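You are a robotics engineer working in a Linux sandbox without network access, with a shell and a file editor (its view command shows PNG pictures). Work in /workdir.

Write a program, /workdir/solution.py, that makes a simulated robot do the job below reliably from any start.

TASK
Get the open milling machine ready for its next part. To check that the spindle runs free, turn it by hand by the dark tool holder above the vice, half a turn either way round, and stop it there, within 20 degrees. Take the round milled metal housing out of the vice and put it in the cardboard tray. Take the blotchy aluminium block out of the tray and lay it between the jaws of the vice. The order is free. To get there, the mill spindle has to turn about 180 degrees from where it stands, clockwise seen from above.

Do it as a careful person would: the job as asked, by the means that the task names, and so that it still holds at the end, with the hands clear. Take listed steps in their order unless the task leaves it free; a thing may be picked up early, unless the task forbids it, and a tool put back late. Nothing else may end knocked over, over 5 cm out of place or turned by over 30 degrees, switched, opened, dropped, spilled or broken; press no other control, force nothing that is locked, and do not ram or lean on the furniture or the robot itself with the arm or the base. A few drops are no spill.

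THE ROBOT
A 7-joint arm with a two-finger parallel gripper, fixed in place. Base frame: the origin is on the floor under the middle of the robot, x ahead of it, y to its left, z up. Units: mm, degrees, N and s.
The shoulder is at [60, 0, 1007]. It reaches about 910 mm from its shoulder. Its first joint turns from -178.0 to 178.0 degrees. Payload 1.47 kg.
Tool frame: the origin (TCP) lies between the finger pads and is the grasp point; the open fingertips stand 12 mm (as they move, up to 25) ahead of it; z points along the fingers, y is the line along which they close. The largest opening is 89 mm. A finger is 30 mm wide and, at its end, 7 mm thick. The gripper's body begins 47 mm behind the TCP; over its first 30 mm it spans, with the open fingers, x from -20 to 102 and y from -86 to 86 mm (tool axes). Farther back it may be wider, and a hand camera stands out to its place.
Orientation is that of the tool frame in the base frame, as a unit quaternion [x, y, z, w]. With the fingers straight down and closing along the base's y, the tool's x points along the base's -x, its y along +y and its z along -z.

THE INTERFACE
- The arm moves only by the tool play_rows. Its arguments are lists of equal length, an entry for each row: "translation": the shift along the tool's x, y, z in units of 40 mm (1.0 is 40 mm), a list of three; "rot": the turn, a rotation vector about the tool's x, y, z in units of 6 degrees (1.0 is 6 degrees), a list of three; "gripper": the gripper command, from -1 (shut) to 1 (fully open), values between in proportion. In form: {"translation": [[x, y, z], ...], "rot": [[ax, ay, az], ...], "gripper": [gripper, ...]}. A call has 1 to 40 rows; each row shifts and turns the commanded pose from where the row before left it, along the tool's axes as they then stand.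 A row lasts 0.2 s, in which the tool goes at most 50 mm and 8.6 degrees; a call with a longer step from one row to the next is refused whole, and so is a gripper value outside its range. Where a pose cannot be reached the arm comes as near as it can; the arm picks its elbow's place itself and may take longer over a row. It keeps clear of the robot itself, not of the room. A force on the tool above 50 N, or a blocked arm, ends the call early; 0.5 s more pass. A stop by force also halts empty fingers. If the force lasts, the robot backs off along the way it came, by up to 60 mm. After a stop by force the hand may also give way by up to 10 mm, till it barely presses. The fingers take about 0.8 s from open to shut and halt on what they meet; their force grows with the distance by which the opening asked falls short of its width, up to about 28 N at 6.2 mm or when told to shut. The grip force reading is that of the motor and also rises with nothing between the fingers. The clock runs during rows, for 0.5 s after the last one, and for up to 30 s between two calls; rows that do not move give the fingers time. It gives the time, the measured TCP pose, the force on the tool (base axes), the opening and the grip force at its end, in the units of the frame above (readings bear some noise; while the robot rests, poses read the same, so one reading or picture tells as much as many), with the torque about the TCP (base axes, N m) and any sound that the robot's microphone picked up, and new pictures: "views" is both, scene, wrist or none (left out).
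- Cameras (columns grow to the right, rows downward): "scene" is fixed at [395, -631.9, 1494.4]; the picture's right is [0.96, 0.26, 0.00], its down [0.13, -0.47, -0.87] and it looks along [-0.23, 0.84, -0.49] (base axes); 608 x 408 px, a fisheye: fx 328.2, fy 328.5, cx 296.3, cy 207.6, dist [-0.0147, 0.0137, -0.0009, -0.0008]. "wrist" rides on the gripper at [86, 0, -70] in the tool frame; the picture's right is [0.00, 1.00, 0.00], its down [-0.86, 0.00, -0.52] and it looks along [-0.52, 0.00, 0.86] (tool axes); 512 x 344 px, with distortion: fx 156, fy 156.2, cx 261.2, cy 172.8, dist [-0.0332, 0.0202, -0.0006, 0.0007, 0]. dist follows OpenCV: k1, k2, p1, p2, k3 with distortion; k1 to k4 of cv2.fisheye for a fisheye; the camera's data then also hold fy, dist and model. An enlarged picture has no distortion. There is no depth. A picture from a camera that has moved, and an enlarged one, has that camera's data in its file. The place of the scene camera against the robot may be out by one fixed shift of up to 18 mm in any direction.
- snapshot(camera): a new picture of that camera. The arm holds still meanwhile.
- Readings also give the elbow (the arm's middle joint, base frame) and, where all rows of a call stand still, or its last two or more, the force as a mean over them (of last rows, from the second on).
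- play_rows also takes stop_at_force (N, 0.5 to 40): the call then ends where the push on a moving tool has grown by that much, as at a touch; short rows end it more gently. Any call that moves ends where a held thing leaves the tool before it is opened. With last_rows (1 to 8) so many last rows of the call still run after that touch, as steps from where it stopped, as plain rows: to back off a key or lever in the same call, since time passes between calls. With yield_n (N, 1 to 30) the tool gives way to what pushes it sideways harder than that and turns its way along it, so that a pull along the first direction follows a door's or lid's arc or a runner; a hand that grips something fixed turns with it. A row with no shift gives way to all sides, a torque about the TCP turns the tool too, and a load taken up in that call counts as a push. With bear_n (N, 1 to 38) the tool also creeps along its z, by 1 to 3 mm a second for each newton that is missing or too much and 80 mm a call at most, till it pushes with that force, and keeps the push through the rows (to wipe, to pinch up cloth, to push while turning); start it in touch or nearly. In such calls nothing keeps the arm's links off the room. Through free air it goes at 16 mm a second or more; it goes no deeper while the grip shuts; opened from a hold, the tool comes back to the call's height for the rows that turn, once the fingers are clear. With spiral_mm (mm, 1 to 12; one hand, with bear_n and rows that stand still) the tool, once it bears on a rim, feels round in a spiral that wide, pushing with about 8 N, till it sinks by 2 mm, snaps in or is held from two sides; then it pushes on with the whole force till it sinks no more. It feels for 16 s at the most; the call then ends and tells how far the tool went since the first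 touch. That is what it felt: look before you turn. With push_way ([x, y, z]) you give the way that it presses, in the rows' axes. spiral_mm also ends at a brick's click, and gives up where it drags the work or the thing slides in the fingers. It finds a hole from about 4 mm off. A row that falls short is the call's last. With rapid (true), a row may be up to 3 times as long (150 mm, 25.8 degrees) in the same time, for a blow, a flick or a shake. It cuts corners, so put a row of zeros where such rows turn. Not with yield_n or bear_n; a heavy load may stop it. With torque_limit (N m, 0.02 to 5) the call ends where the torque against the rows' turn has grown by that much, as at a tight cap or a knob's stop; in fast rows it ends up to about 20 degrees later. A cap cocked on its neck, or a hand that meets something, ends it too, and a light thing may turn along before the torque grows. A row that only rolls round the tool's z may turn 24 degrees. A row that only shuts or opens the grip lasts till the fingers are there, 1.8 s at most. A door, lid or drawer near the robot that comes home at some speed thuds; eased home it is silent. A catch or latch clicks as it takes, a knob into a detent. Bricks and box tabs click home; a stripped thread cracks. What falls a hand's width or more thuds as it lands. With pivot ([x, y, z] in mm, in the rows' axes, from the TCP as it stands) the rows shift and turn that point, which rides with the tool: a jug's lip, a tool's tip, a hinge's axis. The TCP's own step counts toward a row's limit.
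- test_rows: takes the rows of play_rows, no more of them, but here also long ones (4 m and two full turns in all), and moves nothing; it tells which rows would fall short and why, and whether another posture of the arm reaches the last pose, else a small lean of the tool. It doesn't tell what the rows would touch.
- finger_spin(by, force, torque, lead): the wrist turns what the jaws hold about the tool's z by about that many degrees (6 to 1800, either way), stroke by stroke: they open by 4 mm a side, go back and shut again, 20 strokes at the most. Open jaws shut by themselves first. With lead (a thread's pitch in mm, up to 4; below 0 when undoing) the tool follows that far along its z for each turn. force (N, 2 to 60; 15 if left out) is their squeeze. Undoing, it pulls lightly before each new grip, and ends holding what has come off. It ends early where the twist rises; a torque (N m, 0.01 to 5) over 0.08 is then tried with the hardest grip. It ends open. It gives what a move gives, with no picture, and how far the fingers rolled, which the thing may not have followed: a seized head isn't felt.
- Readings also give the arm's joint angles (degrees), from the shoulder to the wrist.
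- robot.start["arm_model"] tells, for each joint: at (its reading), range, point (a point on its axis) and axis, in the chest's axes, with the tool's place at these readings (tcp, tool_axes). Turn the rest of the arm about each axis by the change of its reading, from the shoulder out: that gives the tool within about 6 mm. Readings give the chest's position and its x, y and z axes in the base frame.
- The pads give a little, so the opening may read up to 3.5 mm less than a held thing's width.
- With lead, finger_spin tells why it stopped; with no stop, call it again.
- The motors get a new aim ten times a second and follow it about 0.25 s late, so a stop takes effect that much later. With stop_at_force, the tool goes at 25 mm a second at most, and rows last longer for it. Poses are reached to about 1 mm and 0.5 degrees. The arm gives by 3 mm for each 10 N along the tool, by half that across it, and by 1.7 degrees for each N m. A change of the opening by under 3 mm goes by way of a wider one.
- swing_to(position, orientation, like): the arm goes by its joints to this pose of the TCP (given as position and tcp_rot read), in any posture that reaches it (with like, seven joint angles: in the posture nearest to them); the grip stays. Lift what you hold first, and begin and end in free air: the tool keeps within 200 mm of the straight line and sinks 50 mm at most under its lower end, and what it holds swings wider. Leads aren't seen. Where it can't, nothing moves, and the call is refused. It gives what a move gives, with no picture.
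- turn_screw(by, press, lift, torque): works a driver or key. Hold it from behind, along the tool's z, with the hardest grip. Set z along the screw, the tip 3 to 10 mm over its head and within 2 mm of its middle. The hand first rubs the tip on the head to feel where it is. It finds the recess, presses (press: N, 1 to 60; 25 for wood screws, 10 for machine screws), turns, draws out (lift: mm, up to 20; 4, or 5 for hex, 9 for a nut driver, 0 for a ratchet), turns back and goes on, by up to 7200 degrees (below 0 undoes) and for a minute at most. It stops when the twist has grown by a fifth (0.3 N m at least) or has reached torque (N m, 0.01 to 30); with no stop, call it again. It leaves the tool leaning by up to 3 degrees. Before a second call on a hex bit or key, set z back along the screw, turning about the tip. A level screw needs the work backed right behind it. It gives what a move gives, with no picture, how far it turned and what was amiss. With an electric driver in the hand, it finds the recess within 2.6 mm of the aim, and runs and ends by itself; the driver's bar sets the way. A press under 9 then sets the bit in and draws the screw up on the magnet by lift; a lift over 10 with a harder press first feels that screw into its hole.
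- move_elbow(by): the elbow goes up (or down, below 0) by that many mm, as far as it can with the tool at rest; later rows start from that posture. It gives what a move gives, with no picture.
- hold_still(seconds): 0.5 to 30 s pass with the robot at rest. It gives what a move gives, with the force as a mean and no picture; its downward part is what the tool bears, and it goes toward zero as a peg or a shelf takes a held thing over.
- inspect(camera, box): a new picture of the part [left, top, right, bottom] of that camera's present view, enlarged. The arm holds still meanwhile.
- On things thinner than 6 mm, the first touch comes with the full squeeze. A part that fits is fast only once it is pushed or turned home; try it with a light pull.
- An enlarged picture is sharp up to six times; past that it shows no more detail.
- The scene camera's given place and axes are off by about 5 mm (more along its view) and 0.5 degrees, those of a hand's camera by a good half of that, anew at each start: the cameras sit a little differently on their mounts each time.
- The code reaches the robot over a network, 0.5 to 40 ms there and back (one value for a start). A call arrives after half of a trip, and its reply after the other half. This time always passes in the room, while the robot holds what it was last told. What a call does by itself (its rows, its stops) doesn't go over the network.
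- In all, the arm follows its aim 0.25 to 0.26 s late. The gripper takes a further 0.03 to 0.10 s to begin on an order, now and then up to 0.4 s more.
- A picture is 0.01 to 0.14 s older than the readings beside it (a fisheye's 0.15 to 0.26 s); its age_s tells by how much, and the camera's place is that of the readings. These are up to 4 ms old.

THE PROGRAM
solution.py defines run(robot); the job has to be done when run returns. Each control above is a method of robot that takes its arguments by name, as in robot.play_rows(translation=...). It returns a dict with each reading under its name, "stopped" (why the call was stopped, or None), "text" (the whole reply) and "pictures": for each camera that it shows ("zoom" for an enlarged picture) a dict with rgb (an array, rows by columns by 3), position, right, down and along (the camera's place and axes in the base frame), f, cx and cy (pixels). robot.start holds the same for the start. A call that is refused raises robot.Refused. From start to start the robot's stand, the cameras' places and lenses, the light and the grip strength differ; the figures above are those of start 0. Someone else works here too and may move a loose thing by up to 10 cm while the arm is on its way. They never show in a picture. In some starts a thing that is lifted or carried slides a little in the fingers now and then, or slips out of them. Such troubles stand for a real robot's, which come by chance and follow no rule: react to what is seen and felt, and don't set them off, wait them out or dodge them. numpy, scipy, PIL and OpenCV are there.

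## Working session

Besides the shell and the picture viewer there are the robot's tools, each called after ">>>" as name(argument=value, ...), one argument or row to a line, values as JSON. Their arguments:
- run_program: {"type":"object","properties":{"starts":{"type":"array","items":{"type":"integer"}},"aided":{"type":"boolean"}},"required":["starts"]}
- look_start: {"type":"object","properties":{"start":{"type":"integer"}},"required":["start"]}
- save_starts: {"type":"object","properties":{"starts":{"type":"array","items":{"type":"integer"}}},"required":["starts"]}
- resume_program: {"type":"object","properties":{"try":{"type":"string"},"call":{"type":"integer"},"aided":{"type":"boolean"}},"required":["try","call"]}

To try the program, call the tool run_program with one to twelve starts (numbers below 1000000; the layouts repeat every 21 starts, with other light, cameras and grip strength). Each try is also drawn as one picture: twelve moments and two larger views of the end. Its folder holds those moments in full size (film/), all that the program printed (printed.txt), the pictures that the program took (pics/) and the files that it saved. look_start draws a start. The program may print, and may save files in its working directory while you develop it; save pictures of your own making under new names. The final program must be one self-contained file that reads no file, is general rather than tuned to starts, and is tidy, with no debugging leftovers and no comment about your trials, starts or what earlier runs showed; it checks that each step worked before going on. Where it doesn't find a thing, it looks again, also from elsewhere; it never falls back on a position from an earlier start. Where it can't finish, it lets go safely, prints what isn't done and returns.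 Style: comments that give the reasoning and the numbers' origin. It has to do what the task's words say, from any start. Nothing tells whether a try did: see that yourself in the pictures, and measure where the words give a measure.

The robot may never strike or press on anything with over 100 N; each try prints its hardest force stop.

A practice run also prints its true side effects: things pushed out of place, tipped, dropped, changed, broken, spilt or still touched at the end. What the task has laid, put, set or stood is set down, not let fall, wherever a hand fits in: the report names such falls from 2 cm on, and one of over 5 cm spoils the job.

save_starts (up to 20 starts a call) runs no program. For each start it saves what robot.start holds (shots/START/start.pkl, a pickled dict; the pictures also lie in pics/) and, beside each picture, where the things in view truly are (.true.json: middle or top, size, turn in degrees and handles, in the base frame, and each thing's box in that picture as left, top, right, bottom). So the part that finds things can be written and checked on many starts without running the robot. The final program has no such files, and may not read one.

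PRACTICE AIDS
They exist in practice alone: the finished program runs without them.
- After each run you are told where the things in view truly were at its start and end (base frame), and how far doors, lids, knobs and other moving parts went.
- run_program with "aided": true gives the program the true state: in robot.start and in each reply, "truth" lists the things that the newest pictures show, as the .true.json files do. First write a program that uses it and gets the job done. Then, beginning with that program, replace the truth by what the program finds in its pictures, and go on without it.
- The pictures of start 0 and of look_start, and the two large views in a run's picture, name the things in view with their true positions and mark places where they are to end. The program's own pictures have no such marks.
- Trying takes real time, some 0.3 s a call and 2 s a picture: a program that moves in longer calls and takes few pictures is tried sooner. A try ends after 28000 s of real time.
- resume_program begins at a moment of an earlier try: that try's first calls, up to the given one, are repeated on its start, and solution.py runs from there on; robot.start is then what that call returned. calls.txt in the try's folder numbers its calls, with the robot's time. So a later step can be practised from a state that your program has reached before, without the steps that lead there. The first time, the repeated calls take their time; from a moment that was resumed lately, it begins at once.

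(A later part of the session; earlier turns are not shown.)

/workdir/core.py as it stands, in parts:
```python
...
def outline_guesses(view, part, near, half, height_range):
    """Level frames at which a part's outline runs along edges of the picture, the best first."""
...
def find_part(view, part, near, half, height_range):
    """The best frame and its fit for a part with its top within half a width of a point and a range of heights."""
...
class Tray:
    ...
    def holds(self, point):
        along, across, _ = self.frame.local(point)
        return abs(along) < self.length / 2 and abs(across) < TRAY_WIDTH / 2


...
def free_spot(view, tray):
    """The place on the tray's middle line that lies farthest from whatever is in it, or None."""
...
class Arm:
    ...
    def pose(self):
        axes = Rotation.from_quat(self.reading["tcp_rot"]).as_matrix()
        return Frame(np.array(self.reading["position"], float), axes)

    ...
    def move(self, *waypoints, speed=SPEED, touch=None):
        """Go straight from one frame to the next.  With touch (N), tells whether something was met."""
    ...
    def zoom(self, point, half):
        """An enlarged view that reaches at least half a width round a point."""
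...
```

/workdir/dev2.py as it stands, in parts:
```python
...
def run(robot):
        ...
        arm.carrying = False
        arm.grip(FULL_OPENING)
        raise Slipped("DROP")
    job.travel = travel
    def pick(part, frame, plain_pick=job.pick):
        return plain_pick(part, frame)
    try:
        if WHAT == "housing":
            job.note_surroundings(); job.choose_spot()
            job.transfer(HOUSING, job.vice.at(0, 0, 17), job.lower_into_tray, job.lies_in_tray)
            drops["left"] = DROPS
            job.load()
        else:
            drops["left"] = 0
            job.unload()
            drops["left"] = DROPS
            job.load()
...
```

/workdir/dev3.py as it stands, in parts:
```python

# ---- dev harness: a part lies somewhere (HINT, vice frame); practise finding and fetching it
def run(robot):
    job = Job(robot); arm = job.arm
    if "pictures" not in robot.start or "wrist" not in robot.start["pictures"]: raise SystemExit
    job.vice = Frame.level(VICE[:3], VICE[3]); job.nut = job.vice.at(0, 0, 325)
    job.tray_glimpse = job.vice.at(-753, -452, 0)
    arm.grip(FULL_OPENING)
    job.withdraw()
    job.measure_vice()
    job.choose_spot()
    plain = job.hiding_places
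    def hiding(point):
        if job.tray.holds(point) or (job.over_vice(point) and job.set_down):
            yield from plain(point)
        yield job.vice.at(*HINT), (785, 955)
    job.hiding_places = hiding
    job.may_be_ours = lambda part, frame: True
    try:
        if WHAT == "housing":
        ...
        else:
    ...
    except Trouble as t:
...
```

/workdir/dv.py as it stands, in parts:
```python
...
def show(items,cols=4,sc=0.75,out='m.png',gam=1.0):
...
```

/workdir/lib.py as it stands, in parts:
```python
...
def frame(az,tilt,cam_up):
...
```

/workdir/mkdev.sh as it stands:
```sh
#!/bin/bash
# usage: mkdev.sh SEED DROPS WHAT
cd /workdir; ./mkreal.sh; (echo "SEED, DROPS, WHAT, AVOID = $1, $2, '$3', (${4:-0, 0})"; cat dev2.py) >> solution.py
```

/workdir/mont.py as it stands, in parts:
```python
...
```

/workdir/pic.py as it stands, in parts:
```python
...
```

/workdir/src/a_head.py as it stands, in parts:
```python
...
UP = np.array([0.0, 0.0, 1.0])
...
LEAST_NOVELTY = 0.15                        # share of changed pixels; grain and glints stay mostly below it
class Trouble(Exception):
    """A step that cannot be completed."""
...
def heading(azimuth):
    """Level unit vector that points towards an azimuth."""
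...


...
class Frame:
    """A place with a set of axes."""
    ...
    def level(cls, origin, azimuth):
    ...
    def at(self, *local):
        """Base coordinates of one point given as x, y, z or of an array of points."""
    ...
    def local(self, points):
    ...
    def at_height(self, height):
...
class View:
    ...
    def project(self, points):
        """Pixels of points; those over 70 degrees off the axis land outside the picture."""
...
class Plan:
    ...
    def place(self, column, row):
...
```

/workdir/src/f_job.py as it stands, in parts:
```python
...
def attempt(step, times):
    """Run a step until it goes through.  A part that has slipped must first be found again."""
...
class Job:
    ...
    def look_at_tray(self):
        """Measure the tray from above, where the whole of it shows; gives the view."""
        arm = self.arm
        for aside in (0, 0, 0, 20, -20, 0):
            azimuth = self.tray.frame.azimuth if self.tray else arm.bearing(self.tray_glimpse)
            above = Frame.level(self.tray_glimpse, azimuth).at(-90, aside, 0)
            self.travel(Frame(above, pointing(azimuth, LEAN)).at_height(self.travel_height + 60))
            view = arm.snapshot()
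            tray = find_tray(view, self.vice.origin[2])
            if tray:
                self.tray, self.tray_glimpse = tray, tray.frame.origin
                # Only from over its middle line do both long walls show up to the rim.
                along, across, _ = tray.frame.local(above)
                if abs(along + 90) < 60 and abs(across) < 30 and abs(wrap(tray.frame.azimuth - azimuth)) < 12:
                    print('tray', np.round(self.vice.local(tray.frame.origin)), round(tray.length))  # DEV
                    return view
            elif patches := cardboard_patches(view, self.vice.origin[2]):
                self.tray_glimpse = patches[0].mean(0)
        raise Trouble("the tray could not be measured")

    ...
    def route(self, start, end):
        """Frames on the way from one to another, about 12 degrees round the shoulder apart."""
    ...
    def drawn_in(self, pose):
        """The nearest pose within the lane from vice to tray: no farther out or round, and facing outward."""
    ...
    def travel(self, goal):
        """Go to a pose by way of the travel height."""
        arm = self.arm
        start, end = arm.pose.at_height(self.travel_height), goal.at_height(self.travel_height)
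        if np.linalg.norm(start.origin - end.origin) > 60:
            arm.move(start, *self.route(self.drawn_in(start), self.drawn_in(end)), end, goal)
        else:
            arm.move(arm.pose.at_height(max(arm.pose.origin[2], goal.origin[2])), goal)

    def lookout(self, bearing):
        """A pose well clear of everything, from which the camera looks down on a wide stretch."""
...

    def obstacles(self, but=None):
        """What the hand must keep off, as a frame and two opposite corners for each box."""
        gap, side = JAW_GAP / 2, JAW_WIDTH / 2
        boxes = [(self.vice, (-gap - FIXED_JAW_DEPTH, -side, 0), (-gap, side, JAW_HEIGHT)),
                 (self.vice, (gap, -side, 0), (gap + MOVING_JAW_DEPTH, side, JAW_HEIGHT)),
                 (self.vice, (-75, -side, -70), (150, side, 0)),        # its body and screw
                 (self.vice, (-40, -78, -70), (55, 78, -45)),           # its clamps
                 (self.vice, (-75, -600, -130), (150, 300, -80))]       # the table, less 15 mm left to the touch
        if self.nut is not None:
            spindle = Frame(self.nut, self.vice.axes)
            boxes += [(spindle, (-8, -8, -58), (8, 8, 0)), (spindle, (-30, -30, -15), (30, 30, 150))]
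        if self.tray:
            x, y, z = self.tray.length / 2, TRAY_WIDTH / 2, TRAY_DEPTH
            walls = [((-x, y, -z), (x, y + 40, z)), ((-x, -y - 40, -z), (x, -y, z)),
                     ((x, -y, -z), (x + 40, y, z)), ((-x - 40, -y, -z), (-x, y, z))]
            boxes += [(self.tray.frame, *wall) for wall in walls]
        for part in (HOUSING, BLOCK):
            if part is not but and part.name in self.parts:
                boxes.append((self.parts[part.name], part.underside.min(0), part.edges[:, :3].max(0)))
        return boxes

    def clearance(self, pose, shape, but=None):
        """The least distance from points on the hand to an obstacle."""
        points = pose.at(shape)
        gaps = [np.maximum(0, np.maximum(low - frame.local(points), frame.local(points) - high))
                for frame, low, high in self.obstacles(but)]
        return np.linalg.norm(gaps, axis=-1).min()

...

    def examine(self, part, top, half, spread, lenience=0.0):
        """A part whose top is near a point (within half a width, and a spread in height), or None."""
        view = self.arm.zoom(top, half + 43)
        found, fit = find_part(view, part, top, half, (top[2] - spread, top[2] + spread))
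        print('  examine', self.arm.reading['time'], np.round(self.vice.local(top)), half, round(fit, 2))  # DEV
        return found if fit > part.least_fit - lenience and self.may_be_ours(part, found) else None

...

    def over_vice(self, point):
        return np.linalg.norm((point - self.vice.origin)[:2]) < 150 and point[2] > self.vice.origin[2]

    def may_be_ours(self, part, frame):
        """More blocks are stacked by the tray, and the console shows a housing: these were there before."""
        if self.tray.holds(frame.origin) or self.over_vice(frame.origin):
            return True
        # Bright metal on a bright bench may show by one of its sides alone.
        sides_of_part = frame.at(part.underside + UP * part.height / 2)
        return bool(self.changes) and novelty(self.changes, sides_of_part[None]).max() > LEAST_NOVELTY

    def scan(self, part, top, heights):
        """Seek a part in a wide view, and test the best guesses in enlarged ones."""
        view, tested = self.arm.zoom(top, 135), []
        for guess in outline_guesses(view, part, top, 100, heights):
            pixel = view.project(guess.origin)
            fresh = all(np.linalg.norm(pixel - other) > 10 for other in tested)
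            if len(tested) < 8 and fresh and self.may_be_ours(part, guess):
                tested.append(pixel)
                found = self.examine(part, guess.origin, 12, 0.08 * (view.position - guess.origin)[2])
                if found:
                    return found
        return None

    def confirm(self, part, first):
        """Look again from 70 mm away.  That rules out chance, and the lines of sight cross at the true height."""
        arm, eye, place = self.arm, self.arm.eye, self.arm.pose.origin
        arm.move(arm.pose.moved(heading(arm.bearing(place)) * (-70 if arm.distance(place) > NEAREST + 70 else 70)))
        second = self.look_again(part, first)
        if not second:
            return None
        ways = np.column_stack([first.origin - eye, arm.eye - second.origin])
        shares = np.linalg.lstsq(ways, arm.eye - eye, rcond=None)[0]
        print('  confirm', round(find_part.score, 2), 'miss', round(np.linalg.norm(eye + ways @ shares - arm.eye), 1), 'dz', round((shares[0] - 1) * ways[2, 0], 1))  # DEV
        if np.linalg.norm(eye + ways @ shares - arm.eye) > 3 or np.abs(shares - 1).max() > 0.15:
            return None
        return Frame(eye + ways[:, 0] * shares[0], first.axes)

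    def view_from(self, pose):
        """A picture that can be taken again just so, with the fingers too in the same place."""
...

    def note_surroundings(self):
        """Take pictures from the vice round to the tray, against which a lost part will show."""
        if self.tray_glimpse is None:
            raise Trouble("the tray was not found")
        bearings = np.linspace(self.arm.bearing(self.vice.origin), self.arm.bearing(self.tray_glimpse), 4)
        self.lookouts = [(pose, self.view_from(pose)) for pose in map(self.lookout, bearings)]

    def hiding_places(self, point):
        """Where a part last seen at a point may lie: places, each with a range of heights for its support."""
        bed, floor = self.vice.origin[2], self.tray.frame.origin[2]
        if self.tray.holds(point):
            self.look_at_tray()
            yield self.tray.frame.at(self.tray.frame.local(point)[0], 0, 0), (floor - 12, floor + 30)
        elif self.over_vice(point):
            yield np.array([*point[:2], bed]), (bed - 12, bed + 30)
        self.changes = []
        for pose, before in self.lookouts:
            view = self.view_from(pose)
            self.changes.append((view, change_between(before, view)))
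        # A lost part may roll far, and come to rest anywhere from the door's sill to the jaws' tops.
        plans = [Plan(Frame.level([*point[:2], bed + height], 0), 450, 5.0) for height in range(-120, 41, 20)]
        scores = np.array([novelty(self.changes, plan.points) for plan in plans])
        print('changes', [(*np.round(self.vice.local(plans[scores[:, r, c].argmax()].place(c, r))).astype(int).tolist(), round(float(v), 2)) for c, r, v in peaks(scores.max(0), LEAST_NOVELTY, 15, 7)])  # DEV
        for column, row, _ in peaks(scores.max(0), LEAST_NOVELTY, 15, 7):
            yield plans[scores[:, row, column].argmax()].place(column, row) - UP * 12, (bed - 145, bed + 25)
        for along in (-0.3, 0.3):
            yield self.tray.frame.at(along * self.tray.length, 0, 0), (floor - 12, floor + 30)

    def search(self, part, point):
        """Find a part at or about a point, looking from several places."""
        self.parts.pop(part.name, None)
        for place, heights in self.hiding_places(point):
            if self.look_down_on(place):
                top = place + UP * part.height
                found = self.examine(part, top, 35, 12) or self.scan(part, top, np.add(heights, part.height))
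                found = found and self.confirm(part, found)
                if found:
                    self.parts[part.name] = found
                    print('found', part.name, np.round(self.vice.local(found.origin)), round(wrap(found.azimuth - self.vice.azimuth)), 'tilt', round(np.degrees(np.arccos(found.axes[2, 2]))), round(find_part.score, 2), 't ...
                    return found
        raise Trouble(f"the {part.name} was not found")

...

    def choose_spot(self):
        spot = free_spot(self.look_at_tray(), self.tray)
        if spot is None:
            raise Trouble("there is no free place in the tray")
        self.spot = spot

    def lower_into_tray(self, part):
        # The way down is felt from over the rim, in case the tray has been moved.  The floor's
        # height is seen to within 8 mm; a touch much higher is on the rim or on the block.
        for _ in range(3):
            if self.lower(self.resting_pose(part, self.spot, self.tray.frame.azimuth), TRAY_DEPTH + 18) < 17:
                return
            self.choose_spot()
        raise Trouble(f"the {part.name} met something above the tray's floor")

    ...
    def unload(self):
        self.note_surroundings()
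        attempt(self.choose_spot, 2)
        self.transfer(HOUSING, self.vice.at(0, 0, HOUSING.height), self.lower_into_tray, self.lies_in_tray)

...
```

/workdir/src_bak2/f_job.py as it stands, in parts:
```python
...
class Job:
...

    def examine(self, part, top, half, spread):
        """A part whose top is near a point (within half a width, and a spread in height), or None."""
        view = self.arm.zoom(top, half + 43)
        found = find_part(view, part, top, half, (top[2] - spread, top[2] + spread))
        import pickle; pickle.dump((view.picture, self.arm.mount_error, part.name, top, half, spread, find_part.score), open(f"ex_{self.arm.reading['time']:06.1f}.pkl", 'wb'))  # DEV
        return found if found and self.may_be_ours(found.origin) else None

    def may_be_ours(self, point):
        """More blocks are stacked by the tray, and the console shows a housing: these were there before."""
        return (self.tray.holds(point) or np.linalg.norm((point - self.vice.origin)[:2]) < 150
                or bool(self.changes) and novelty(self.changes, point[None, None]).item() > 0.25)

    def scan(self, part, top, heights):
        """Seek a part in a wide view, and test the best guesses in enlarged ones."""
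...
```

>>> run_program(
  starts=[0,1,2,3,4,5,19,40],
)

```text
start 0: the program ran to its end; ended at 251 s after 156 calls; force stops 0; side effects: part was dropped, not set down; milled metal housing was let fall 12 cm into its place; picture: runs/036_start0/film.png
truly, at the start (base frame, mm): mill spindle middle [431.0, 361.0, 1273.0], turned to 0.0 degrees (shut 0.0, open 360.0); milled metal housing middle [426.0, 355.0, 944.0], turned -135.0 degrees; cardboard tray middle [218.0, -491.0, 886.0], turned -136.0 degrees; tarnished aluminium block middle [197.0, -469.0, 873.0], turned -135.0 degrees; machine vice top [431.0, 361.0, 930.0], turned -135.0 degrees; screen console middle [292.0, -166.0, 902.0], turned -135.0 degrees; console run button middle [276.0, -290.0, 940.0], slid to -0.0 (shut 0.0, open 2.0)
truly, at the end (base frame, mm): mill spindle middle [431.0, 361.0, 1273.0], turned to 0.0 degrees (shut 0.0, open 360.0); milled metal housing middle [276.0, -547.0, 871.0], turned 154.0 degrees; cardboard tray middle [221.0, -488.0, 886.0], turned -136.0 degrees; tarnished aluminium block middle [433.0, 360.0, 940.0], turned -135.0 degrees; machine vice top [431.0, 361.0, 930.0], turned -135.0 degrees; vice jaw middle [470.0, 399.0, 935.0], slid to 0.0 (shut 0.0, open 19.0); vice valve middle [-57.0, 438.0, 1070.0], turned to 0.0 degrees (shut 0.0, open 90.0)
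truly, parts that move: mill spindle turns from 0 (shut) to 360 (open) degrees: 0 at the start, 0 to 0 on the way, 0 at the end; console run button slides from 0 (shut) to 2 (open) mm: -0 at the start, -0 to -0 on the way, -0 at the end; vice jaw slides from 0 (shut) to 19 (open) mm: 0 at the start, 0 to 0 on the way, 0 at the end; vice valve turns from 0 (shut) to 90 (open) degrees: 0 at the start, 0 to 0 on the way, 0 at the end
Trying again: DROP
Trying again: DROP
Trying again: DROP

start 1: the program ran to its end; ended at 155 s after 116 calls; force stops 0; side effects: part was dropped, not set down; milled metal housing was let fall 12 cm into its place; picture: runs/036_start1/film.png
truly, at the start (base frame, mm): mill spindle middle [502.0, 290.0, 1273.0], turned to 0.0 degrees (shut 0.0, open 360.0); milled metal housing middle [497.0, 285.0, 944.0], turned -135.0 degrees; cardboard tray middle [289.0, -561.0, 886.0], turned -136.0 degrees; tarnished aluminium block middle [268.0, -540.0, 873.0], turned -135.0 degrees; machine vice top [502.0, 290.0, 930.0], turned -135.0 degrees; spindle head middle [595.0, 383.0, 1506.0], slid to 0.0 (shut 0.0, open 250.0)
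truly, at the end (base frame, mm): mill spindle middle [502.0, 290.0, 1273.0], turned to 0.0 degrees (shut 0.0, open 360.0); milled metal housing middle [396.0, -382.0, 868.0], turned 41.0 degrees; cardboard tray middle [289.0, -561.0, 886.0], turned -136.0 degrees; tarnished aluminium block middle [268.0, -540.0, 873.0], turned -135.0 degrees; machine vice top [502.0, 290.0, 930.0], turned -135.0 degrees; aluminium block middle [228.0, -736.0, 908.0], turned -135.0 degrees; aluminium block middle [267.0, -777.0, 908.0], turned -135.0 degrees; aluminium block middle [228.0, -736.0, 889.0], turned -135.0 degrees; aluminium block middle [187.0, -696.0, 908.0], turned -135.0 degrees; aluminium block middle [267.0, -777.0, 889.0], turned -135.0 degrees; aluminium block middle [187.0, -696.0, 889.0], turned -135.0 degrees; aluminium block middle [228.0, -736.0, 870.0], turned -135.0 degrees; aluminium block middle [307.0, -817.0, 908.0], turned -135.0 degrees; aluminium block middle [268.0, -777.0, 870.0], turned -135.0 degrees; aluminium block middle [187.0, -695.0, 870.0], turned -135.0 degrees; aluminium block middle [147.0, -655.0, 908.0], turned -135.0 degrees
truly, parts that move: mill spindle turns from 0 (shut) to 360 (open) degrees: 0 at the start, 0 to 0 on the way, 0 at the end; spindle head slides from 0 (shut) to 250 (open) mm: 0 at the start, 0 to 0 on the way, 0 at the end; vice jaw slides from 0 (shut) to 19 (open) mm: 0 at the start, 0 to 0 on the way, 0 at the end; console run button slides from 0 (shut) to 2 (open) mm: -0 at the start, -0 to -0 on the way, -0 at the end
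Trying again: DROP
FAILED the housing was not found 152.1

start 2: the program ran to its end; ended at 282 s after 169 calls; force stops 0; side effects: none; picture: runs/036_start2/film.png
truly, at the start (base frame, mm): mill spindle middle [467.0, 325.0, 1273.0], turned to 0.0 degrees (shut 0.0, open 360.0); milled metal housing middle [462.0, 320.0, 944.0], turned -135.0 degrees; cardboard tray middle [253.0, -526.0, 886.0], turned -136.0 degrees; tarnished aluminium block middle [233.0, -505.0, 873.0], turned -135.0 degrees; machine vice top [467.0, 325.0, 930.0], turned -135.0 degrees; screen console middle [327.0, -201.0, 902.0], turned -135.0 degrees; console run button middle [311.0, -325.0, 940.0], slid to -0.0 (shut 0.0, open 2.0); braided console lead middle [178.0, -187.0, 845.0]
truly, at the end (base frame, mm): mill spindle middle [467.0, 325.0, 1273.0], turned to 0.0 degrees (shut 0.0, open 360.0); milled metal housing middle [312.0, -591.0, 871.0], turned 175.0 degrees; cardboard tray middle [254.0, -526.0, 886.0], turned -136.0 degrees; tarnished aluminium block middle [468.0, 325.0, 940.0], turned -45.0 degrees; machine vice top [467.0, 325.0, 930.0], turned -135.0 degrees; vice jaw middle [505.0, 364.0, 935.0], slid to 0.0 (shut 0.0, open 19.0); vice valve middle [-21.0, 403.0, 1070.0], turned to 0.0 degrees (shut 0.0, open 90.0)
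truly, parts that move: mill spindle turns from 0 (shut) to 360 (open) degrees: 0 at the start, 0 to 0 on the way, 0 at the end; console run button slides from 0 (shut) to 2 (open) mm: -0 at the start, -0 to -0 on the way, -0 at the end; vice jaw slides from 0 (shut) to 19 (open) mm: 0 at the start, 0 to 0 on the way, 0 at the end; vice valve turns from 0 (shut) to 90 (open) degrees: 0 at the start, 0 to 0 on the way, 0 at the end; cycle start button slides from 0 (shut) to 4 (open) mm: -0 at the start, -0 to -0 on the way, -0 at the end
Trying again: DROP
Trying again: DROP
Trying again: DROP
Trying again: DROP

start 3: the program ran to its end; ended at 156 s after 122 calls; force stops 0; side effects: part on the floor; picture: runs/036_start3/film.png
truly, at the start (base frame, mm): mill spindle middle [431.0, 361.0, 1273.0], turned to 0.0 degrees (shut 0.0, open 360.0); milled metal housing middle [426.0, 356.0, 944.0], turned -135.0 degrees; cardboard tray middle [218.0, -491.0, 886.0], turned -136.0 degrees; tarnished aluminium block middle [197.0, -469.0, 873.0], turned -135.0 degrees; machine vice top [431.0, 361.0, 930.0], turned -135.0 degrees
truly, at the end (base frame, mm): cardboard tray middle [218.0, -491.0, 886.0], turned -136.0 degrees; tarnished aluminium block middle [197.0, -469.0, 873.0], turned -135.0 degrees; machine vice top [431.0, 361.0, 930.0], turned -135.0 degrees; aluminium block middle [157.0, -665.0, 908.0], turned -135.0 degrees; aluminium block middle [197.0, -706.0, 908.0], turned -135.0 degrees; aluminium block middle [157.0, -665.0, 889.0], turned -135.0 degrees; aluminium block middle [116.0, -625.0, 908.0], turned -135.0 degrees; aluminium block middle [197.0, -706.0, 889.0], turned -135.0 degrees; aluminium block middle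 [116.0, -625.0, 889.0], turned -135.0 degrees; aluminium block middle [157.0, -665.0, 870.0], turned -135.0 degrees; aluminium block middle [237.0, -747.0, 908.0], turned -135.0 degrees; aluminium block middle [197.0, -706.0, 870.0], turned -135.0 degrees; aluminium block middle [117.0, -625.0, 870.0], turned -135.0 degrees; aluminium block middle [76.0, -585.0, 908.0], turned -135.0 degrees; aluminium block middle [237.0, -747.0, 889.0], turned -135.0 degrees; aluminium block middle [77.0, -584.0, 889.0], turned -135.0 degrees
truly, parts that move: mill spindle turns from 0 (shut) to 360 (open) degrees: 0 at the start, 0 to 0 on the way, 0 at the end; console run button slides from 0 (shut) to 2 (open) mm: -0 at the start, -0 to -0 on the way, -0 at the end; vice jaw slides from 0 (shut) to 19 (open) mm: 0 at the start, 0 to 0 on the way, 0 at the end
Trying again: DROP
FAILED the housing was not found 153.2

start 4: the program ran to its end; ended at 197 s after 125 calls; force stops 0; side effects: part was dropped, not set down; milled metal housing was let fall 11 cm into its place; tarnished aluminium block was let fall 4 cm into its place; picture: runs/036_start4/film.png
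truly, at the start (base frame, mm): mill spindle middle [502.0, 290.0, 1273.0], turned to 0.0 degrees (shut 0.0, open 360.0); milled metal housing middle [497.0, 285.0, 944.0], turned -135.0 degrees; cardboard tray middle [289.0, -561.0, 886.0], turned -136.0 degrees; tarnished aluminium block middle [268.0, -540.0, 873.0], turned -135.0 degrees; machine vice top [502.0, 290.0, 930.0], turned -135.0 degrees
truly, at the end (base frame, mm): mill spindle middle [502.0, 290.0, 1273.0], turned to 0.0 degrees (shut 0.0, open 360.0); tarnished aluminium block middle [501.0, 291.0, 940.0], turned -45.0 degrees; machine vice top [502.0, 290.0, 930.0], turned -135.0 degrees; vice jaw middle [541.0, 329.0, 935.0], slid to 0.0 (shut 0.0, open 19.0)
truly, parts that move: mill spindle turns from 0 (shut) to 360 (open) degrees: 0 at the start, 0 to 0 on the way, 0 at the end; console run button slides from 0 (shut) to 2 (open) mm: -0 at the start, -0 to -0 on the way, -0 at the end; vice jaw slides from 0 (shut) to 19 (open) mm: 0 at the start, 0 to 0 on the way, 0 at the end
Trying again: DROP
Trying again: DROP

start 5: the program ran to its end; ended at 217 s after 159 calls; force stops 0; side effects: part was dropped, not set down; milled metal housing was let fall 6 cm into its place; picture: runs/036_start5/film.png
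truly, at the start (base frame, mm): mill spindle middle [467.0, 325.0, 1273.0], turned to 0.0 degrees (shut 0.0, open 360.0); milled metal housing middle [462.0, 320.0, 944.0], turned -135.0 degrees; cardboard tray middle [254.0, -526.0, 886.0], turned -136.0 degrees; tarnished aluminium block middle [233.0, -505.0, 873.0], turned -135.0 degrees; machine vice top [467.0, 325.0, 930.0], turned -135.0 degrees; spindle head middle [560.0, 418.0, 1506.0], slid to 0.0 (shut 0.0, open 250.0)
truly, at the end (base frame, mm): mill spindle middle [467.0, 325.0, 1273.0], turned to 0.0 degrees (shut 0.0, open 360.0); milled metal housing middle [464.0, 329.0, 938.0], turned -136.0 degrees; cardboard tray middle [254.0, -526.0, 886.0], turned -136.0 degrees; tarnished aluminium block middle [233.0, -505.0, 873.0], turned -135.0 degrees; machine vice top [467.0, 325.0, 930.0], turned -135.0 degrees; aluminium block middle [192.0, -700.0, 908.0], turned -135.0 degrees; aluminium block middle [232.0, -741.0, 908.0], turned -135.0 degrees; aluminium block middle [192.0, -700.0, 889.0], turned -135.0 degrees; aluminium block middle [152.0, -660.0, 908.0], turned -135.0 degrees; aluminium block middle [232.0, -741.0, 889.0], turned -135.0 degrees; aluminium block middle [152.0, -660.0, 889.0], turned -135.0 degrees; aluminium block middle [193.0, -700.0, 870.0], turned -135.0 degrees; aluminium block middle [272.0, -782.0, 908.0], turned -135.0 degrees; aluminium block middle [232.0, -741.0, 870.0], turned -135.0 degrees; aluminium block middle [152.0, -660.0, 870.0], turned -135.0 degrees; aluminium block middle [272.0, -782.0, 889.0], turned -135.0 degrees
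truly, parts that move: mill spindle turns from 0 (shut) to 360 (open) degrees: 0 at the start, 0 to 0 on the way, 0 at the end; spindle head slides from 0 (shut) to 250 (open) mm: 0 at the start, 0 to 0 on the way, 0 at the end; vice valve turns from 0 (shut) to 90 (open) degrees: 0 at the start, 0 to 0 on the way, 0 at the end; vice jaw slides from 0 (shut) to 19 (open) mm: 0 at the start, 0 to 0 on the way, 0 at the end; console run button slides from 0 (shut) to 2 (open) mm: -0 at the start, -0 to -0 on the way, -0 at the end
Trying again: DROP
FAILED the housing was not found 214.3

start 19: the program ran to its end; ended at 263 s after 171 calls; force stops 0; side effects: none; picture: runs/036_start19/film.png
truly, at the start (base frame, mm): milled metal housing middle [250.0, 603.0, 944.0], turned -90.0 degrees; cardboard tray middle [701.0, -143.0, 886.0], turned -91.0 degrees; tarnished aluminium block middle [671.0, -142.0, 873.0], turned -90.0 degrees; machine vice top [250.0, 610.0, 930.0], turned -90.0 degrees; braided console lead middle [408.0, 44.0, 845.0]; console run button middle [600.0, 40.0, 940.0], slid to -0.0 (shut 0.0, open 2.0); screen console middle [524.0, 139.0, 902.0], turned -90.0 degrees
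truly, at the end (base frame, mm): 
truly, parts that move: console run button slides from 0 (shut) to 2 (open) mm: -0 at the start, -0 to -0 on the way, -0 at the end; mill spindle turns from 0 (shut) to 360 (open) degrees: 0 at the start, 0 to 0 on the way, 0 at the end; vice jaw slides from 0 (shut) to 19 (open) mm: 0 at the start, 0 to 0 on the way, 0 at the end; coolant reservoir lid turns from 0 (shut) to 92 (open) degrees: -0 at the start, -0 to -0 on the way, -0 at the end; vice valve turns from 0 (shut) to 90 (open) degrees: 0 at the start, 0 to 0 on the way, 0 at the end
Trying again: DROP
Trying again: DROP
Trying again: DROP

start 40: the program ran to its end; ended at 428 s after 303 calls; force stops 0; side effects: part was dropped, not set down; milled metal housing was let fall 13 cm into its place; picture: runs/036_start40/film.png
truly, at the start (base frame, mm): mill spindle middle [250.0, 610.0, 1273.0], turned to 0.0 degrees (shut 0.0, open 360.0); milled metal housing middle [250.0, 603.0, 944.0], turned -90.0 degrees; cardboard tray middle [701.0, -143.0, 886.0], turned -91.0 degrees; tarnished aluminium block middle [671.0, -143.0, 873.0], turned -90.0 degrees; machine vice top [250.0, 610.0, 930.0], turned -90.0 degrees
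truly, at the end (base frame, mm): mill spindle middle [250.0, 610.0, 1273.0], turned to 0.0 degrees (shut 0.0, open 360.0); milled metal housing middle [680.0, 22.0, 868.0], turned 85.0 degrees; cardboard tray middle [701.0, -143.0, 886.0], turned -91.0 degrees; tarnished aluminium block middle [671.0, -143.0, 873.0], turned -90.0 degrees; machine vice top [250.0, 610.0, 930.0], turned -90.0 degrees; vice valve middle [-150.0, 320.0, 1070.0], turned to 0.0 degrees (shut 0.0, open 90.0); cycle start button middle [-150.0, 325.0, 1290.0], slid to -0.0 (shut 0.0, open 4.0); vice jaw middle [250.0, 665.0, 935.0], slid to 0.0 (shut 0.0, open 19.0); program dial middle [-260.0, 319.0, 1165.0], turned to 0.0 degrees (shut 0.0, open 90.0); work light switch middle [-260.0, 318.0, 1060.0], turned to 0.0 degrees (shut 0.0, open 90.0); coolant reservoir lid middle [-150.0, 287.0, 826.0], turned to -0.0 degrees (shut 0.0, open 92.0)
truly, parts that move: mill spindle turns from 0 (shut) to 360 (open) degrees: 0 at the start, 0 to 0 on the way, 0 at the end; console run button slides from 0 (shut) to 2 (open) mm: -0 at the start, -0 to -0 on the way, -0 at the end; vice valve turns from 0 (shut) to 90 (open) degrees: 0 at the start, 0 to 0 on the way, 0 at the end; cycle start button slides from 0 (shut) to 4 (open) mm: -0 at the start, -0 to -0 on the way, -0 at the end; vice jaw slides from 0 (shut) to 19 (open) mm: 0 at the start, 0 to 0 on the way, 0 at the end; program dial turns from 0 (shut) to 90 (open) degrees: 0 at the start, 0 to 0 on the way, 0 at the end; work light switch turns from 0 (shut) to 90 (open) degrees: 0 at the start, 0 to 0 on the way, 0 at the end; coolant reservoir lid turns from 0 (shut) to 92 (open) degrees: -0 at the start, -0 to -0 on the way, -0 at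 the end
Trying again: DROP
Trying again: the fingers have no room round the housing
Trying again: the fingers have no room round the housing
Trying again: the fingers have no room round the housing
Trying again: the fingers have no room round the housing
Trying again: the fingers have no room round the housing
Trying again: the fingers have no room round the housing
Trying again: the fingers have no room round the housing
Trying again: the fingers have no room round the housing
Trying again: the fingers have no room round the housing
Trying again: the fingers have no room round the housing
Trying again: the fingers have no room round the housing
FAILED the housing could not be moved 428.1
```

```bash
cd /workdir; for s in 5 1; do echo == $s; sed -n '/^at /,$p' runs/036_start$s/dev.txt | grep -v "^tray" | awk '!/examine/ || $NF>0.5 || $(NF-1)==35' | cut -c1-200 | head -12; done; for s in 0 4 40; do echo == $s; grep -v "^tray\|^vice\|^nut\|examine\|confirm\|stop" runs/036_start$s/dev.txt | cut -c1-100 | head -12; done
```

```text
== 5
at [-29. -56.  85.]
  examine 71.6 [-29. -56.  17.] 35 0.61
  examine 73.0 [-53. -28.   4.] 15 0.52
changes [(21, -381, -120, 0.41), (-39, -568, -80, 0.35), (92, -473, -20, 0.31), (-202, -363, 20, 0.29), (134, -487, -40, 0.25), (-188, -406, 0, 0.25), (-21, -430, -100, 0.22)]
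  examine 100.8 [  21. -381. -115.] 35 0.33
  examine 100.8 [  56. -457.  -77.] 12 0.54
  examine 100.8 [  68. -461. -101.] 12 0.51
  examine 100.8 [   3. -441.  -47.] 12 0.53
  examine 100.8 [  54. -475. -119.] 12 0.61
  examine 118.3 [ -39. -568.  -75.] 35 0.32
  examine 136.6 [  92. -473.  -15.] 35 0.42
  examine 136.6 [  42. -448.  -93.] 12 0.56
== 1
at [-685. -453.   90.]
  examine 85.7 [-751. -452.  -42.] 35 0.28
changes [(-248, -288, 40, 0.19), (-127, -401, -100, 0.19), (-173, -327, -100, 0.16)]
  examine 112.9 [-248. -288.   45.] 35 0.5
  examine 123.4 [-127. -401.  -95.] 35 0.38
  examine 131.8 [-173. -327.  -95.] 35 0.29
  examine 142.7 [-750. -324.  -42.] 35 0.0
  examine 152.1 [-752. -581.  -42.] 35 0.0
== 0
found housing [ 1. -1. 23.] 179 tilt 2 0.87 t 44.6
grasp [ 4. -0. 30.] -1 50.7 0.94 dz -3.6
at [-755. -536.   58.]
found housing [-751. -521.  -50.] 88 tilt 0 0.94 t 88.9
grasp [-751. -522.  -37.] -112 50.7 0.97 dz -0.1
touch -6.2
found housing [-755. -536.  -49.] 109 tilt 1 0.99 t 126.3
found block [-755. -417.  -48.] 0 tilt 3 0.97 t 132.2
grasp [-756. -421.  -40.] -90 63.5 0.95 dz 0.8
at [-661. -433.   84.]
found block [-742. -429.  -47.] -2 tilt 4 0.97 t 168.8
grasp [-742. -433.  -40.] -92 63.6 0.95 dz -0.3
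== 4
found housing [ 1. -0. 19.] -180 tilt 1 0.78 t 47.0
grasp [ 2. -0. 32.] -10 51.1 0.95 dz 1.9
at [-753. -541.   57.]
found housing [-750. -529.  -49.] 96 tilt 0 0.93 t 91.8
grasp [-749. -532.  -35.] -114 50.7 0.98 dz 1.7
touch -0.6
found housing [-752. -541.  -50.] 120 tilt 1 0.94 t 129.2
found block [-751. -423.  -47.] 0 tilt 3 0.97 t 135.1
grasp [-751. -425.  -38.] -90 63.8 0.96 dz 1.5
at [ 3. -1. 56.]
found block [-5.  4. 18.] 90 tilt 1 0.96 t 169.9
grasp [-2.  4. 29.] 0 63.6 0.95 dz 1.1
== 40
found housing [ 1. -0. 21.] 180 tilt 1 0.8 t 47.1
grasp [ 4. -1. 30.] -20 51.2 0.9 dz -2.1
at [-695. -440.   85.]
changes [(-600, -420, -80, 0.5)]
found housing [-597. -428.  -48.] -4 tilt 1 0.94 t 110.8
changes [(-562, -433, -60, 0.27), (-577, -473, -120, 0.26)]
found housing [-597. -429.  -51.] -5 tilt 0 0.95 t 139.9
changes [(-562, -434, -60, 0.29), (-552, -374, 20, 0.23)]
found housing [-596. -429.  -51.] -5 tilt 1 0.95 t 168.8
changes [(-601, -419, -80, 0.43), (-551, -374, 20, 0.2)]
found housing [-597. -429.  -50.] -4 tilt 3 0.94 t 197.5
changes [(-602, -439, -100, 0.56), (-252, -394, -20, 0.27), (-242, -514, -80, 0.22), (-162, -359, -1
```

```bash
cd /workdir; for s in 036_start0 036_start4 036_start2 036_start19 034_start0 034_start3 034_start4; do echo == $s; grep "^at\|^found\|^touch" runs/$s/dev.txt | sed 's/tilt.*//; s/found //; s/\. */ /g' | cut -c1-40 | tr '\n' ';'; echo; done; grep -l "slipped" runs/02[0-3]*/printed.txt
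```

```text
== 036_start0
housing [ 1 -1 23 ] 179 ;at [-755 -536 58 ];housing [-751 -521 -50 ] 88 ;touch -6 2;housing [-755 -536 -49 ] 109 ;block [-755 -417 -48 ] 0 ;at [-661 -433 84 ];block [-742 -429 -47 ] -2 ;at [-613 -436 85 ];block [-725 -440 -47 ] 2 ;touch 2 8;block [ 1 -1 21 ] 0 ;
== 036_start4
housing [ 1 -0 19 ] -180 ;at [-753 -541 57 ];housing [-750 -529 -49 ] 96 ;touch -0 6;housing [-752 -541 -50 ] 120 ;block [-751 -423 -47 ] 0 ;at [ 3 -1 56 ];block [-5 4 18 ] 90 ;touch -0 6;block [ 0 1 17 ] 90 ;
== 036_start2
housing [ 1 -0 20 ] 179 ;at [-719 -455 82 ];housing [-703 -478 -51 ] 107 ;at [-695 -453 85 ];housing [-699 -466 -49 ] 50 ;touch 5 0;housing [-753 -544 -51 ] 130 ;block [-752 -421 -49 ] 0 ;at [-750 -423 86 ];block [-752 -419 -49 ] -1 ;at [-742 -427 83 ];block [-748 -421 -49 ] -5 ;touch 1 6;block [ 1 -1 20 ] 90 ;
== 036_start19
housing [ 1 -1 23 ] 180 ;at [-750 -512 90 ];housing [-714 -562 -51 ] 165 ;touch -1 0;housing [-758 -540 -50 ] 139 ;block [-754 -420 -47 ] 0 ;at [-601 -407 81 ];block [-705 -413 -47 ] 13 ;at [-709 -415 86 ];block [-707 -416 -49 ] 9 ;touch 2 5;block [-1 -1 20 ] 0 ;
== 034_start0
housing [ 1 -1 22 ] 180 ;at [-188 -268 87 ];housing [-192 -245 -113 ] 179 ;touch -2 0;housing [-754 -540 -51 ] 119 ;block [-752 -421 -47 ] 0 ;at [-388 -384 86 ];block [-523 -497 -50 ] 65 ;touch -0 1;block [-2 0 20 ] 0 ;
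== 034_start3
housing [ 1 -1 20 ] 180 ;at [-455 -422 85 ];housing [-439 -440 -64 ] 114 ;touch -14 0;housing [-753 -544 -51 ] 98 ;block [-752 -421 -47 ] 0 ;at [-418 -394 83 ];block [-381 -447 -52 ] -48 ;touch 0 1;block [-5 -1 18 ] 90 ;
== 034_start4
housing [ 1 0 18 ] -180 ;at [-170 -227 85 ];housing [-188 -234 -120 ] -129 ;housing [-188 -233 -111 ] -130 ;touch -5 0;housing [-752 -543 -51 ] 130 ;block [-751 -422 -50 ] 0 ;at [-318 -327 85 ];block [-389 -221 -13 ] 67 ;touch 7 1;block [-2 -1 19 ] 0 ;
runs/023_start100/printed.txt
runs/023_start101/printed.txt
runs/023_start102/printed.txt
runs/023_start107/printed.txt
```

```bash
cd /workdir; for s in 101 102 107; do echo == $s; grep -A3 "slipped" runs/023_start$s/printed.txt | cut -c1-80 | tr '\n' ';'; echo; done; grep -n "swing_to" runs/036_start5/calls.txt | sed -n 5,6p;  python pic.py -s0.8 036_start5:71.6 036_start5:73 036_start1:85.7:1
```

```text
== 101
Trying again: the part slipped out of the fingers;at [-752. -425.   49.];tray [-753. -452.  -61.] 431;found block [-753. -425.  -47.] 1 0.97;
== 102
Trying again: the part slipped out of the fingers;at [-752. -422.   69.];tray [-752. -451.  -63.] 433;found block [-753. -423.  -48.] 0 0.97;--;Trying again: the part slipped out of the fingers;at [-588. -424.   86.];found block [-741. -459.  -46.] 28 0.96;grasp [-743. -458.  -40.] -62 63.6 0.94 fz -0.5;
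== 107
Trying again: the part slipped out of the fingers;at [-752. -426.   23.];tray [-750. -455.  -61.] 430;found block [-751. -425.  -47.] 0 0.98;
49:49 68.5 s swing_to
['runs/036_start5/pics/063_zoom.png', 'runs/036_start5/pics/065_zoom.png', 'runs/036_start1/pics/067_zoom.png']
```

View /workdir/m.png

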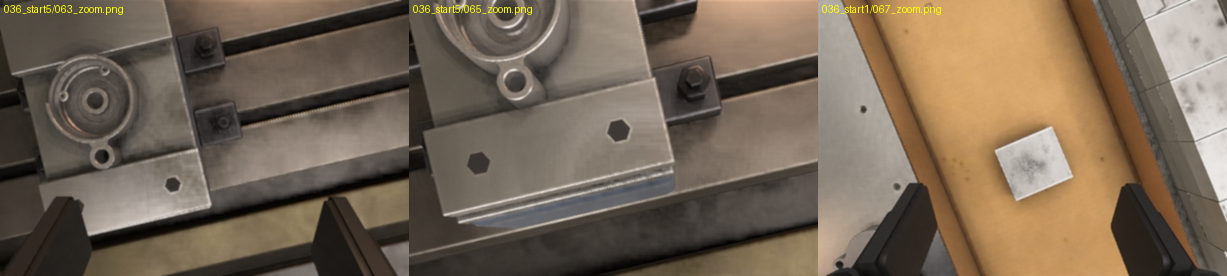

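```bash
cd /workdir; python - <<'EOF'
p='src/f_job.py'; s=open(p).read()
def rep(a,b):
    global s
    assert s.count(a)==1,(a,s.count(a)); s=s.replace(a,b)
def between(a,b,new):
    global s
    i=s.index(a); j=s.index(b,i); s=s[:i]+new+s[j:]

between('    def examine(self','    def over_vice(','''    def examine(self, part, top, half, spread):
        """The best frame and its fit for a part whose top is near a point (half a width, a spread in height)."""
        view = self.arm.zoom(top, half + 43)
        found, fit = find_part(view, part, top, half, (top[2] - spread, top[2] + spread))
        print('  examine', self.arm.reading['time'], np.round(self.vice.local(top)), half, round(fit, 2))  # DEV
        return (found, fit) if found and self.may_be_ours(part, found) else (None, 0.0)

    def look_again(self, part, frame):
        """A part just seen, or None.  It may fit less well now, for chance seldom strikes twice in one place."""
        found, fit = self.examine(part, frame.origin, 15, 22)
        return found if fit > part.least_fit - 0.1 else None

''')
between('    def scan(self','    def confirm(','''    def scan(self, part, top, heights):
        """A part at or about a point, or None.  Unless it is plainly there, a wide view gives guesses to test."""
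        best, tested = self.examine(part, top, 35, 12), []
        if best[1] < SURE_FIT:
            view = self.arm.zoom(top, 135)
            for guess in outline_guesses(view, part, top, 100, heights):
                pixel = view.project(guess.origin)
                fresh = all(np.linalg.norm(pixel - other) > 10 for other in tested)
                if best[1] < SURE_FIT and len(tested) < 8 and fresh and self.may_be_ours(part, guess):
                    tested.append(pixel)
                    spread = 0.08 * (view.position - guess.origin)[2]      # a guess's size is good to 8 %
                    best = max(best, self.examine(part, guess.origin, 12, spread), key=lambda found: found[1])
        return best[0] if best[1] > part.least_fit else None

''')
between('    def note_surroundings(','    def hiding_places(','''    def note_surroundings(self):
        """Take pictures from the vice round to the tray, against which a lost part will show."""
        if self.tray_glimpse is None:
            raise Trouble("the tray was not found")
        arm = self.arm
        # Only the first keeps back, for the spindle; from over the route itself nothing on it is hidden.
        poses = [self.lookout(arm.bearing(self.vice.origin))]
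        for bearing in np.linspace(arm.bearing(self.vice.origin), arm.bearing(self.tray_glimpse), 4)[1:]:
            farthest = Frame.level(arm.shoulder + heading(bearing) * 520, bearing)
            poses.append(self.drawn_in(farthest).at_height(poses[0].origin[2]))
        self.lookouts = [(pose, self.view_from(pose)) for pose in poses]

''')
rep('''            yield np.array([*point[:2], bed]), (bed - 12, bed + 30)
''','''            yield self.vice.origin, (bed - 12, bed + 30)
''')
rep('''        for along in (-0.3, 0.3):
            yield self.tray.frame.at(along * self.tray.length, 0, 0), (floor - 12, floor + 30)
''','''        # A part that is back where it began shows no change.
        for along in (0, -0.3, 0.3):
            yield self.tray.frame.at(along * self.tray.length, 0, 0), (floor - 12, floor + 30)
        yield self.vice.origin, (bed - 12, bed + 30)
''')
rep('''                top = place + UP * part.height
                found = self.examine(part, top, 35, 12) or self.scan(part, top, np.add(heights, part.height))
''','''                found = self.scan(part, place + UP * part.height, np.add(heights, part.height))
''')
# tray as obstacle
rep('''    def obstacles(self, but=None):
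        """What the hand must keep off, as a frame and two opposite corners for each box."""''',
'''    def obstacles(self, place, but):
        """What the hand at a place must keep off, as a frame and two opposite corners for each box."""''')
rep('''            boxes += [(self.tray.frame, *wall) for wall in walls]
''','''            # Thin walls could slip between the points on the hand: they are made thick on the far side.
            whole = [((-x - 12, -y - 5, -z), (x + 12, y + 5, z))]
            boxes += [(self.tray.frame, *box) for box in (walls if self.tray.holds(place) else whole)]
''')
rep("in self.obstacles(but)]","in self.obstacles(pose.origin, but)]")
# slope into the vice
rep('''        if np.linalg.norm(start.origin - end.origin) > 60:
            arm.move(start, *self.route(self.drawn_in(start), self.drawn_in(end)), end, goal)
''','''        if np.linalg.norm(start.origin - end.origin) > 60:
            way = [*self.route(self.drawn_in(start), self.drawn_in(end)), end]
            if arm.carrying and self.over_vice(goal.origin):    # nothing stands high there: come in low
                way = [pose for pose in way if not self.over_vice(pose.origin)]
            arm.move(start, *way, goal)
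''')
# spot
rep('''        """Measure the tray from above, where the whole of it shows; gives the view."""''',
'''        """Measure the tray from above, where the whole of it shows, and choose a free place in it."""''')
rep('''                    return view
''','''                    spot = free_spot(view, tray)
                    self.spot = self.spot if spot is None else spot
                    return
''')
between('    def choose_spot(','    def lower_into_tray(','')
rep("            self.choose_spot()\n","            self.look_at_tray()\n")
rep('''        attempt(self.choose_spot, 2)
''','''        attempt(self.look_at_tray, 2)
        if self.spot is None:
            raise Trouble("there is no free place in the tray")
''')
open(p,'w').write(s)
p='src/a_head.py'; s=open(p).read()
rep('''LEAST_NOVELTY''','''SURE_FIT = 0.8                              # chance lines never follow this share of a part's outline
LEAST_NOVELTY''')
open(p,'w').write(s)
for p in ('dev2.py','dev3.py'):
    s=open(p).read().replace('job.choose_spot()','job.look_at_tray()'); open(p,'w').write(s)
EOF
./mkdev.sh 13 2 housing "-600, -60"; python -c "import solution"; grep -n "set_down" src/f_job.py
```

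```text
44:        self.set_down = False   # whether that part came down by hand, as against falling
503:            self.set_down = True            # from here, it is in its place even if it slips
549:        arm, self.set_down = self.arm, False
553:            if in_place(part, frame) and (self.set_down or tries_left < 6):
555:            point, self.set_down = frame.origin, False
560:                point, self.set_down = arm.pose.origin, True
567:            if not self.set_down:
```

```bash
cd /workdir && ls && cat build.sh mkreal.sh mkdev.sh && wc -l src/*.py && ls runs | tail -5
```

```text
R.pkl
build.sh
cases.pkl
cell.py
core.py
dev1.py
dev2.py
dev3.py
dv.py
e1.py
e2.py
e3.py
e4.py
e5.py
e6.py
exm.py
geo.py
kin.py
lib.py
m.png
m_scene0.png
m_scene1.png
m_wrist0.png
m_wrist1.png
mk.sh
mkdev.sh
mkhint.sh
mkreal.sh
mont.py
off.py
pic.py
pics
runs
shots
solution.py
src
src_bak1
src_bak2
start0
summ.py
summ2.py
t1.py
t10.py
t11.py
t12.py
t13.py
t14.py
t15.py
t16.py
t17.py
t18.py
t19.py
t2.py
t20.py
t21.py
t22.py
t23.py
t24.py
t25.py
t26.py
t27.py
t28.py
t29.py
t3.py
t30.py
t31.py
t32.py
t33.py
t34.py
t4.py
t5.py
t6.py
t7.py
t8.py
t9.py
v1.py
v2.py
v3.py
#!/bin/bash
cd /workdir; cat src/[a-y]_*.py > core.py
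#!/bin/bash
# real program, with the DEV prints going to dev.txt
cd /workdir; ./build.sh
(sed '/# DEV$/ s/print(/dev(/' core.py; echo; echo "def dev(*a):"; echo "    with open('dev.txt', 'a') as f: print(*a, file=f)") > solution.py
#!/bin/bash
# usage: mkdev.sh SEED DROPS WHAT
cd /workdir; ./mkreal.sh; (echo "SEED, DROPS, WHAT, AVOID = $1, $2, '$3', (${4:-0, 0})"; cat dev2.py) >> solution.py
  199 src/a_head.py
  129 src/b_vice.py
  154 src/c_parts.py
  104 src/d_other.py
  145 src/e_arm.py
  585 src/f_job.py
   24 src/g_run.py
 1340 total
036_start2
036_start3
036_start4
036_start40
036_start5
```

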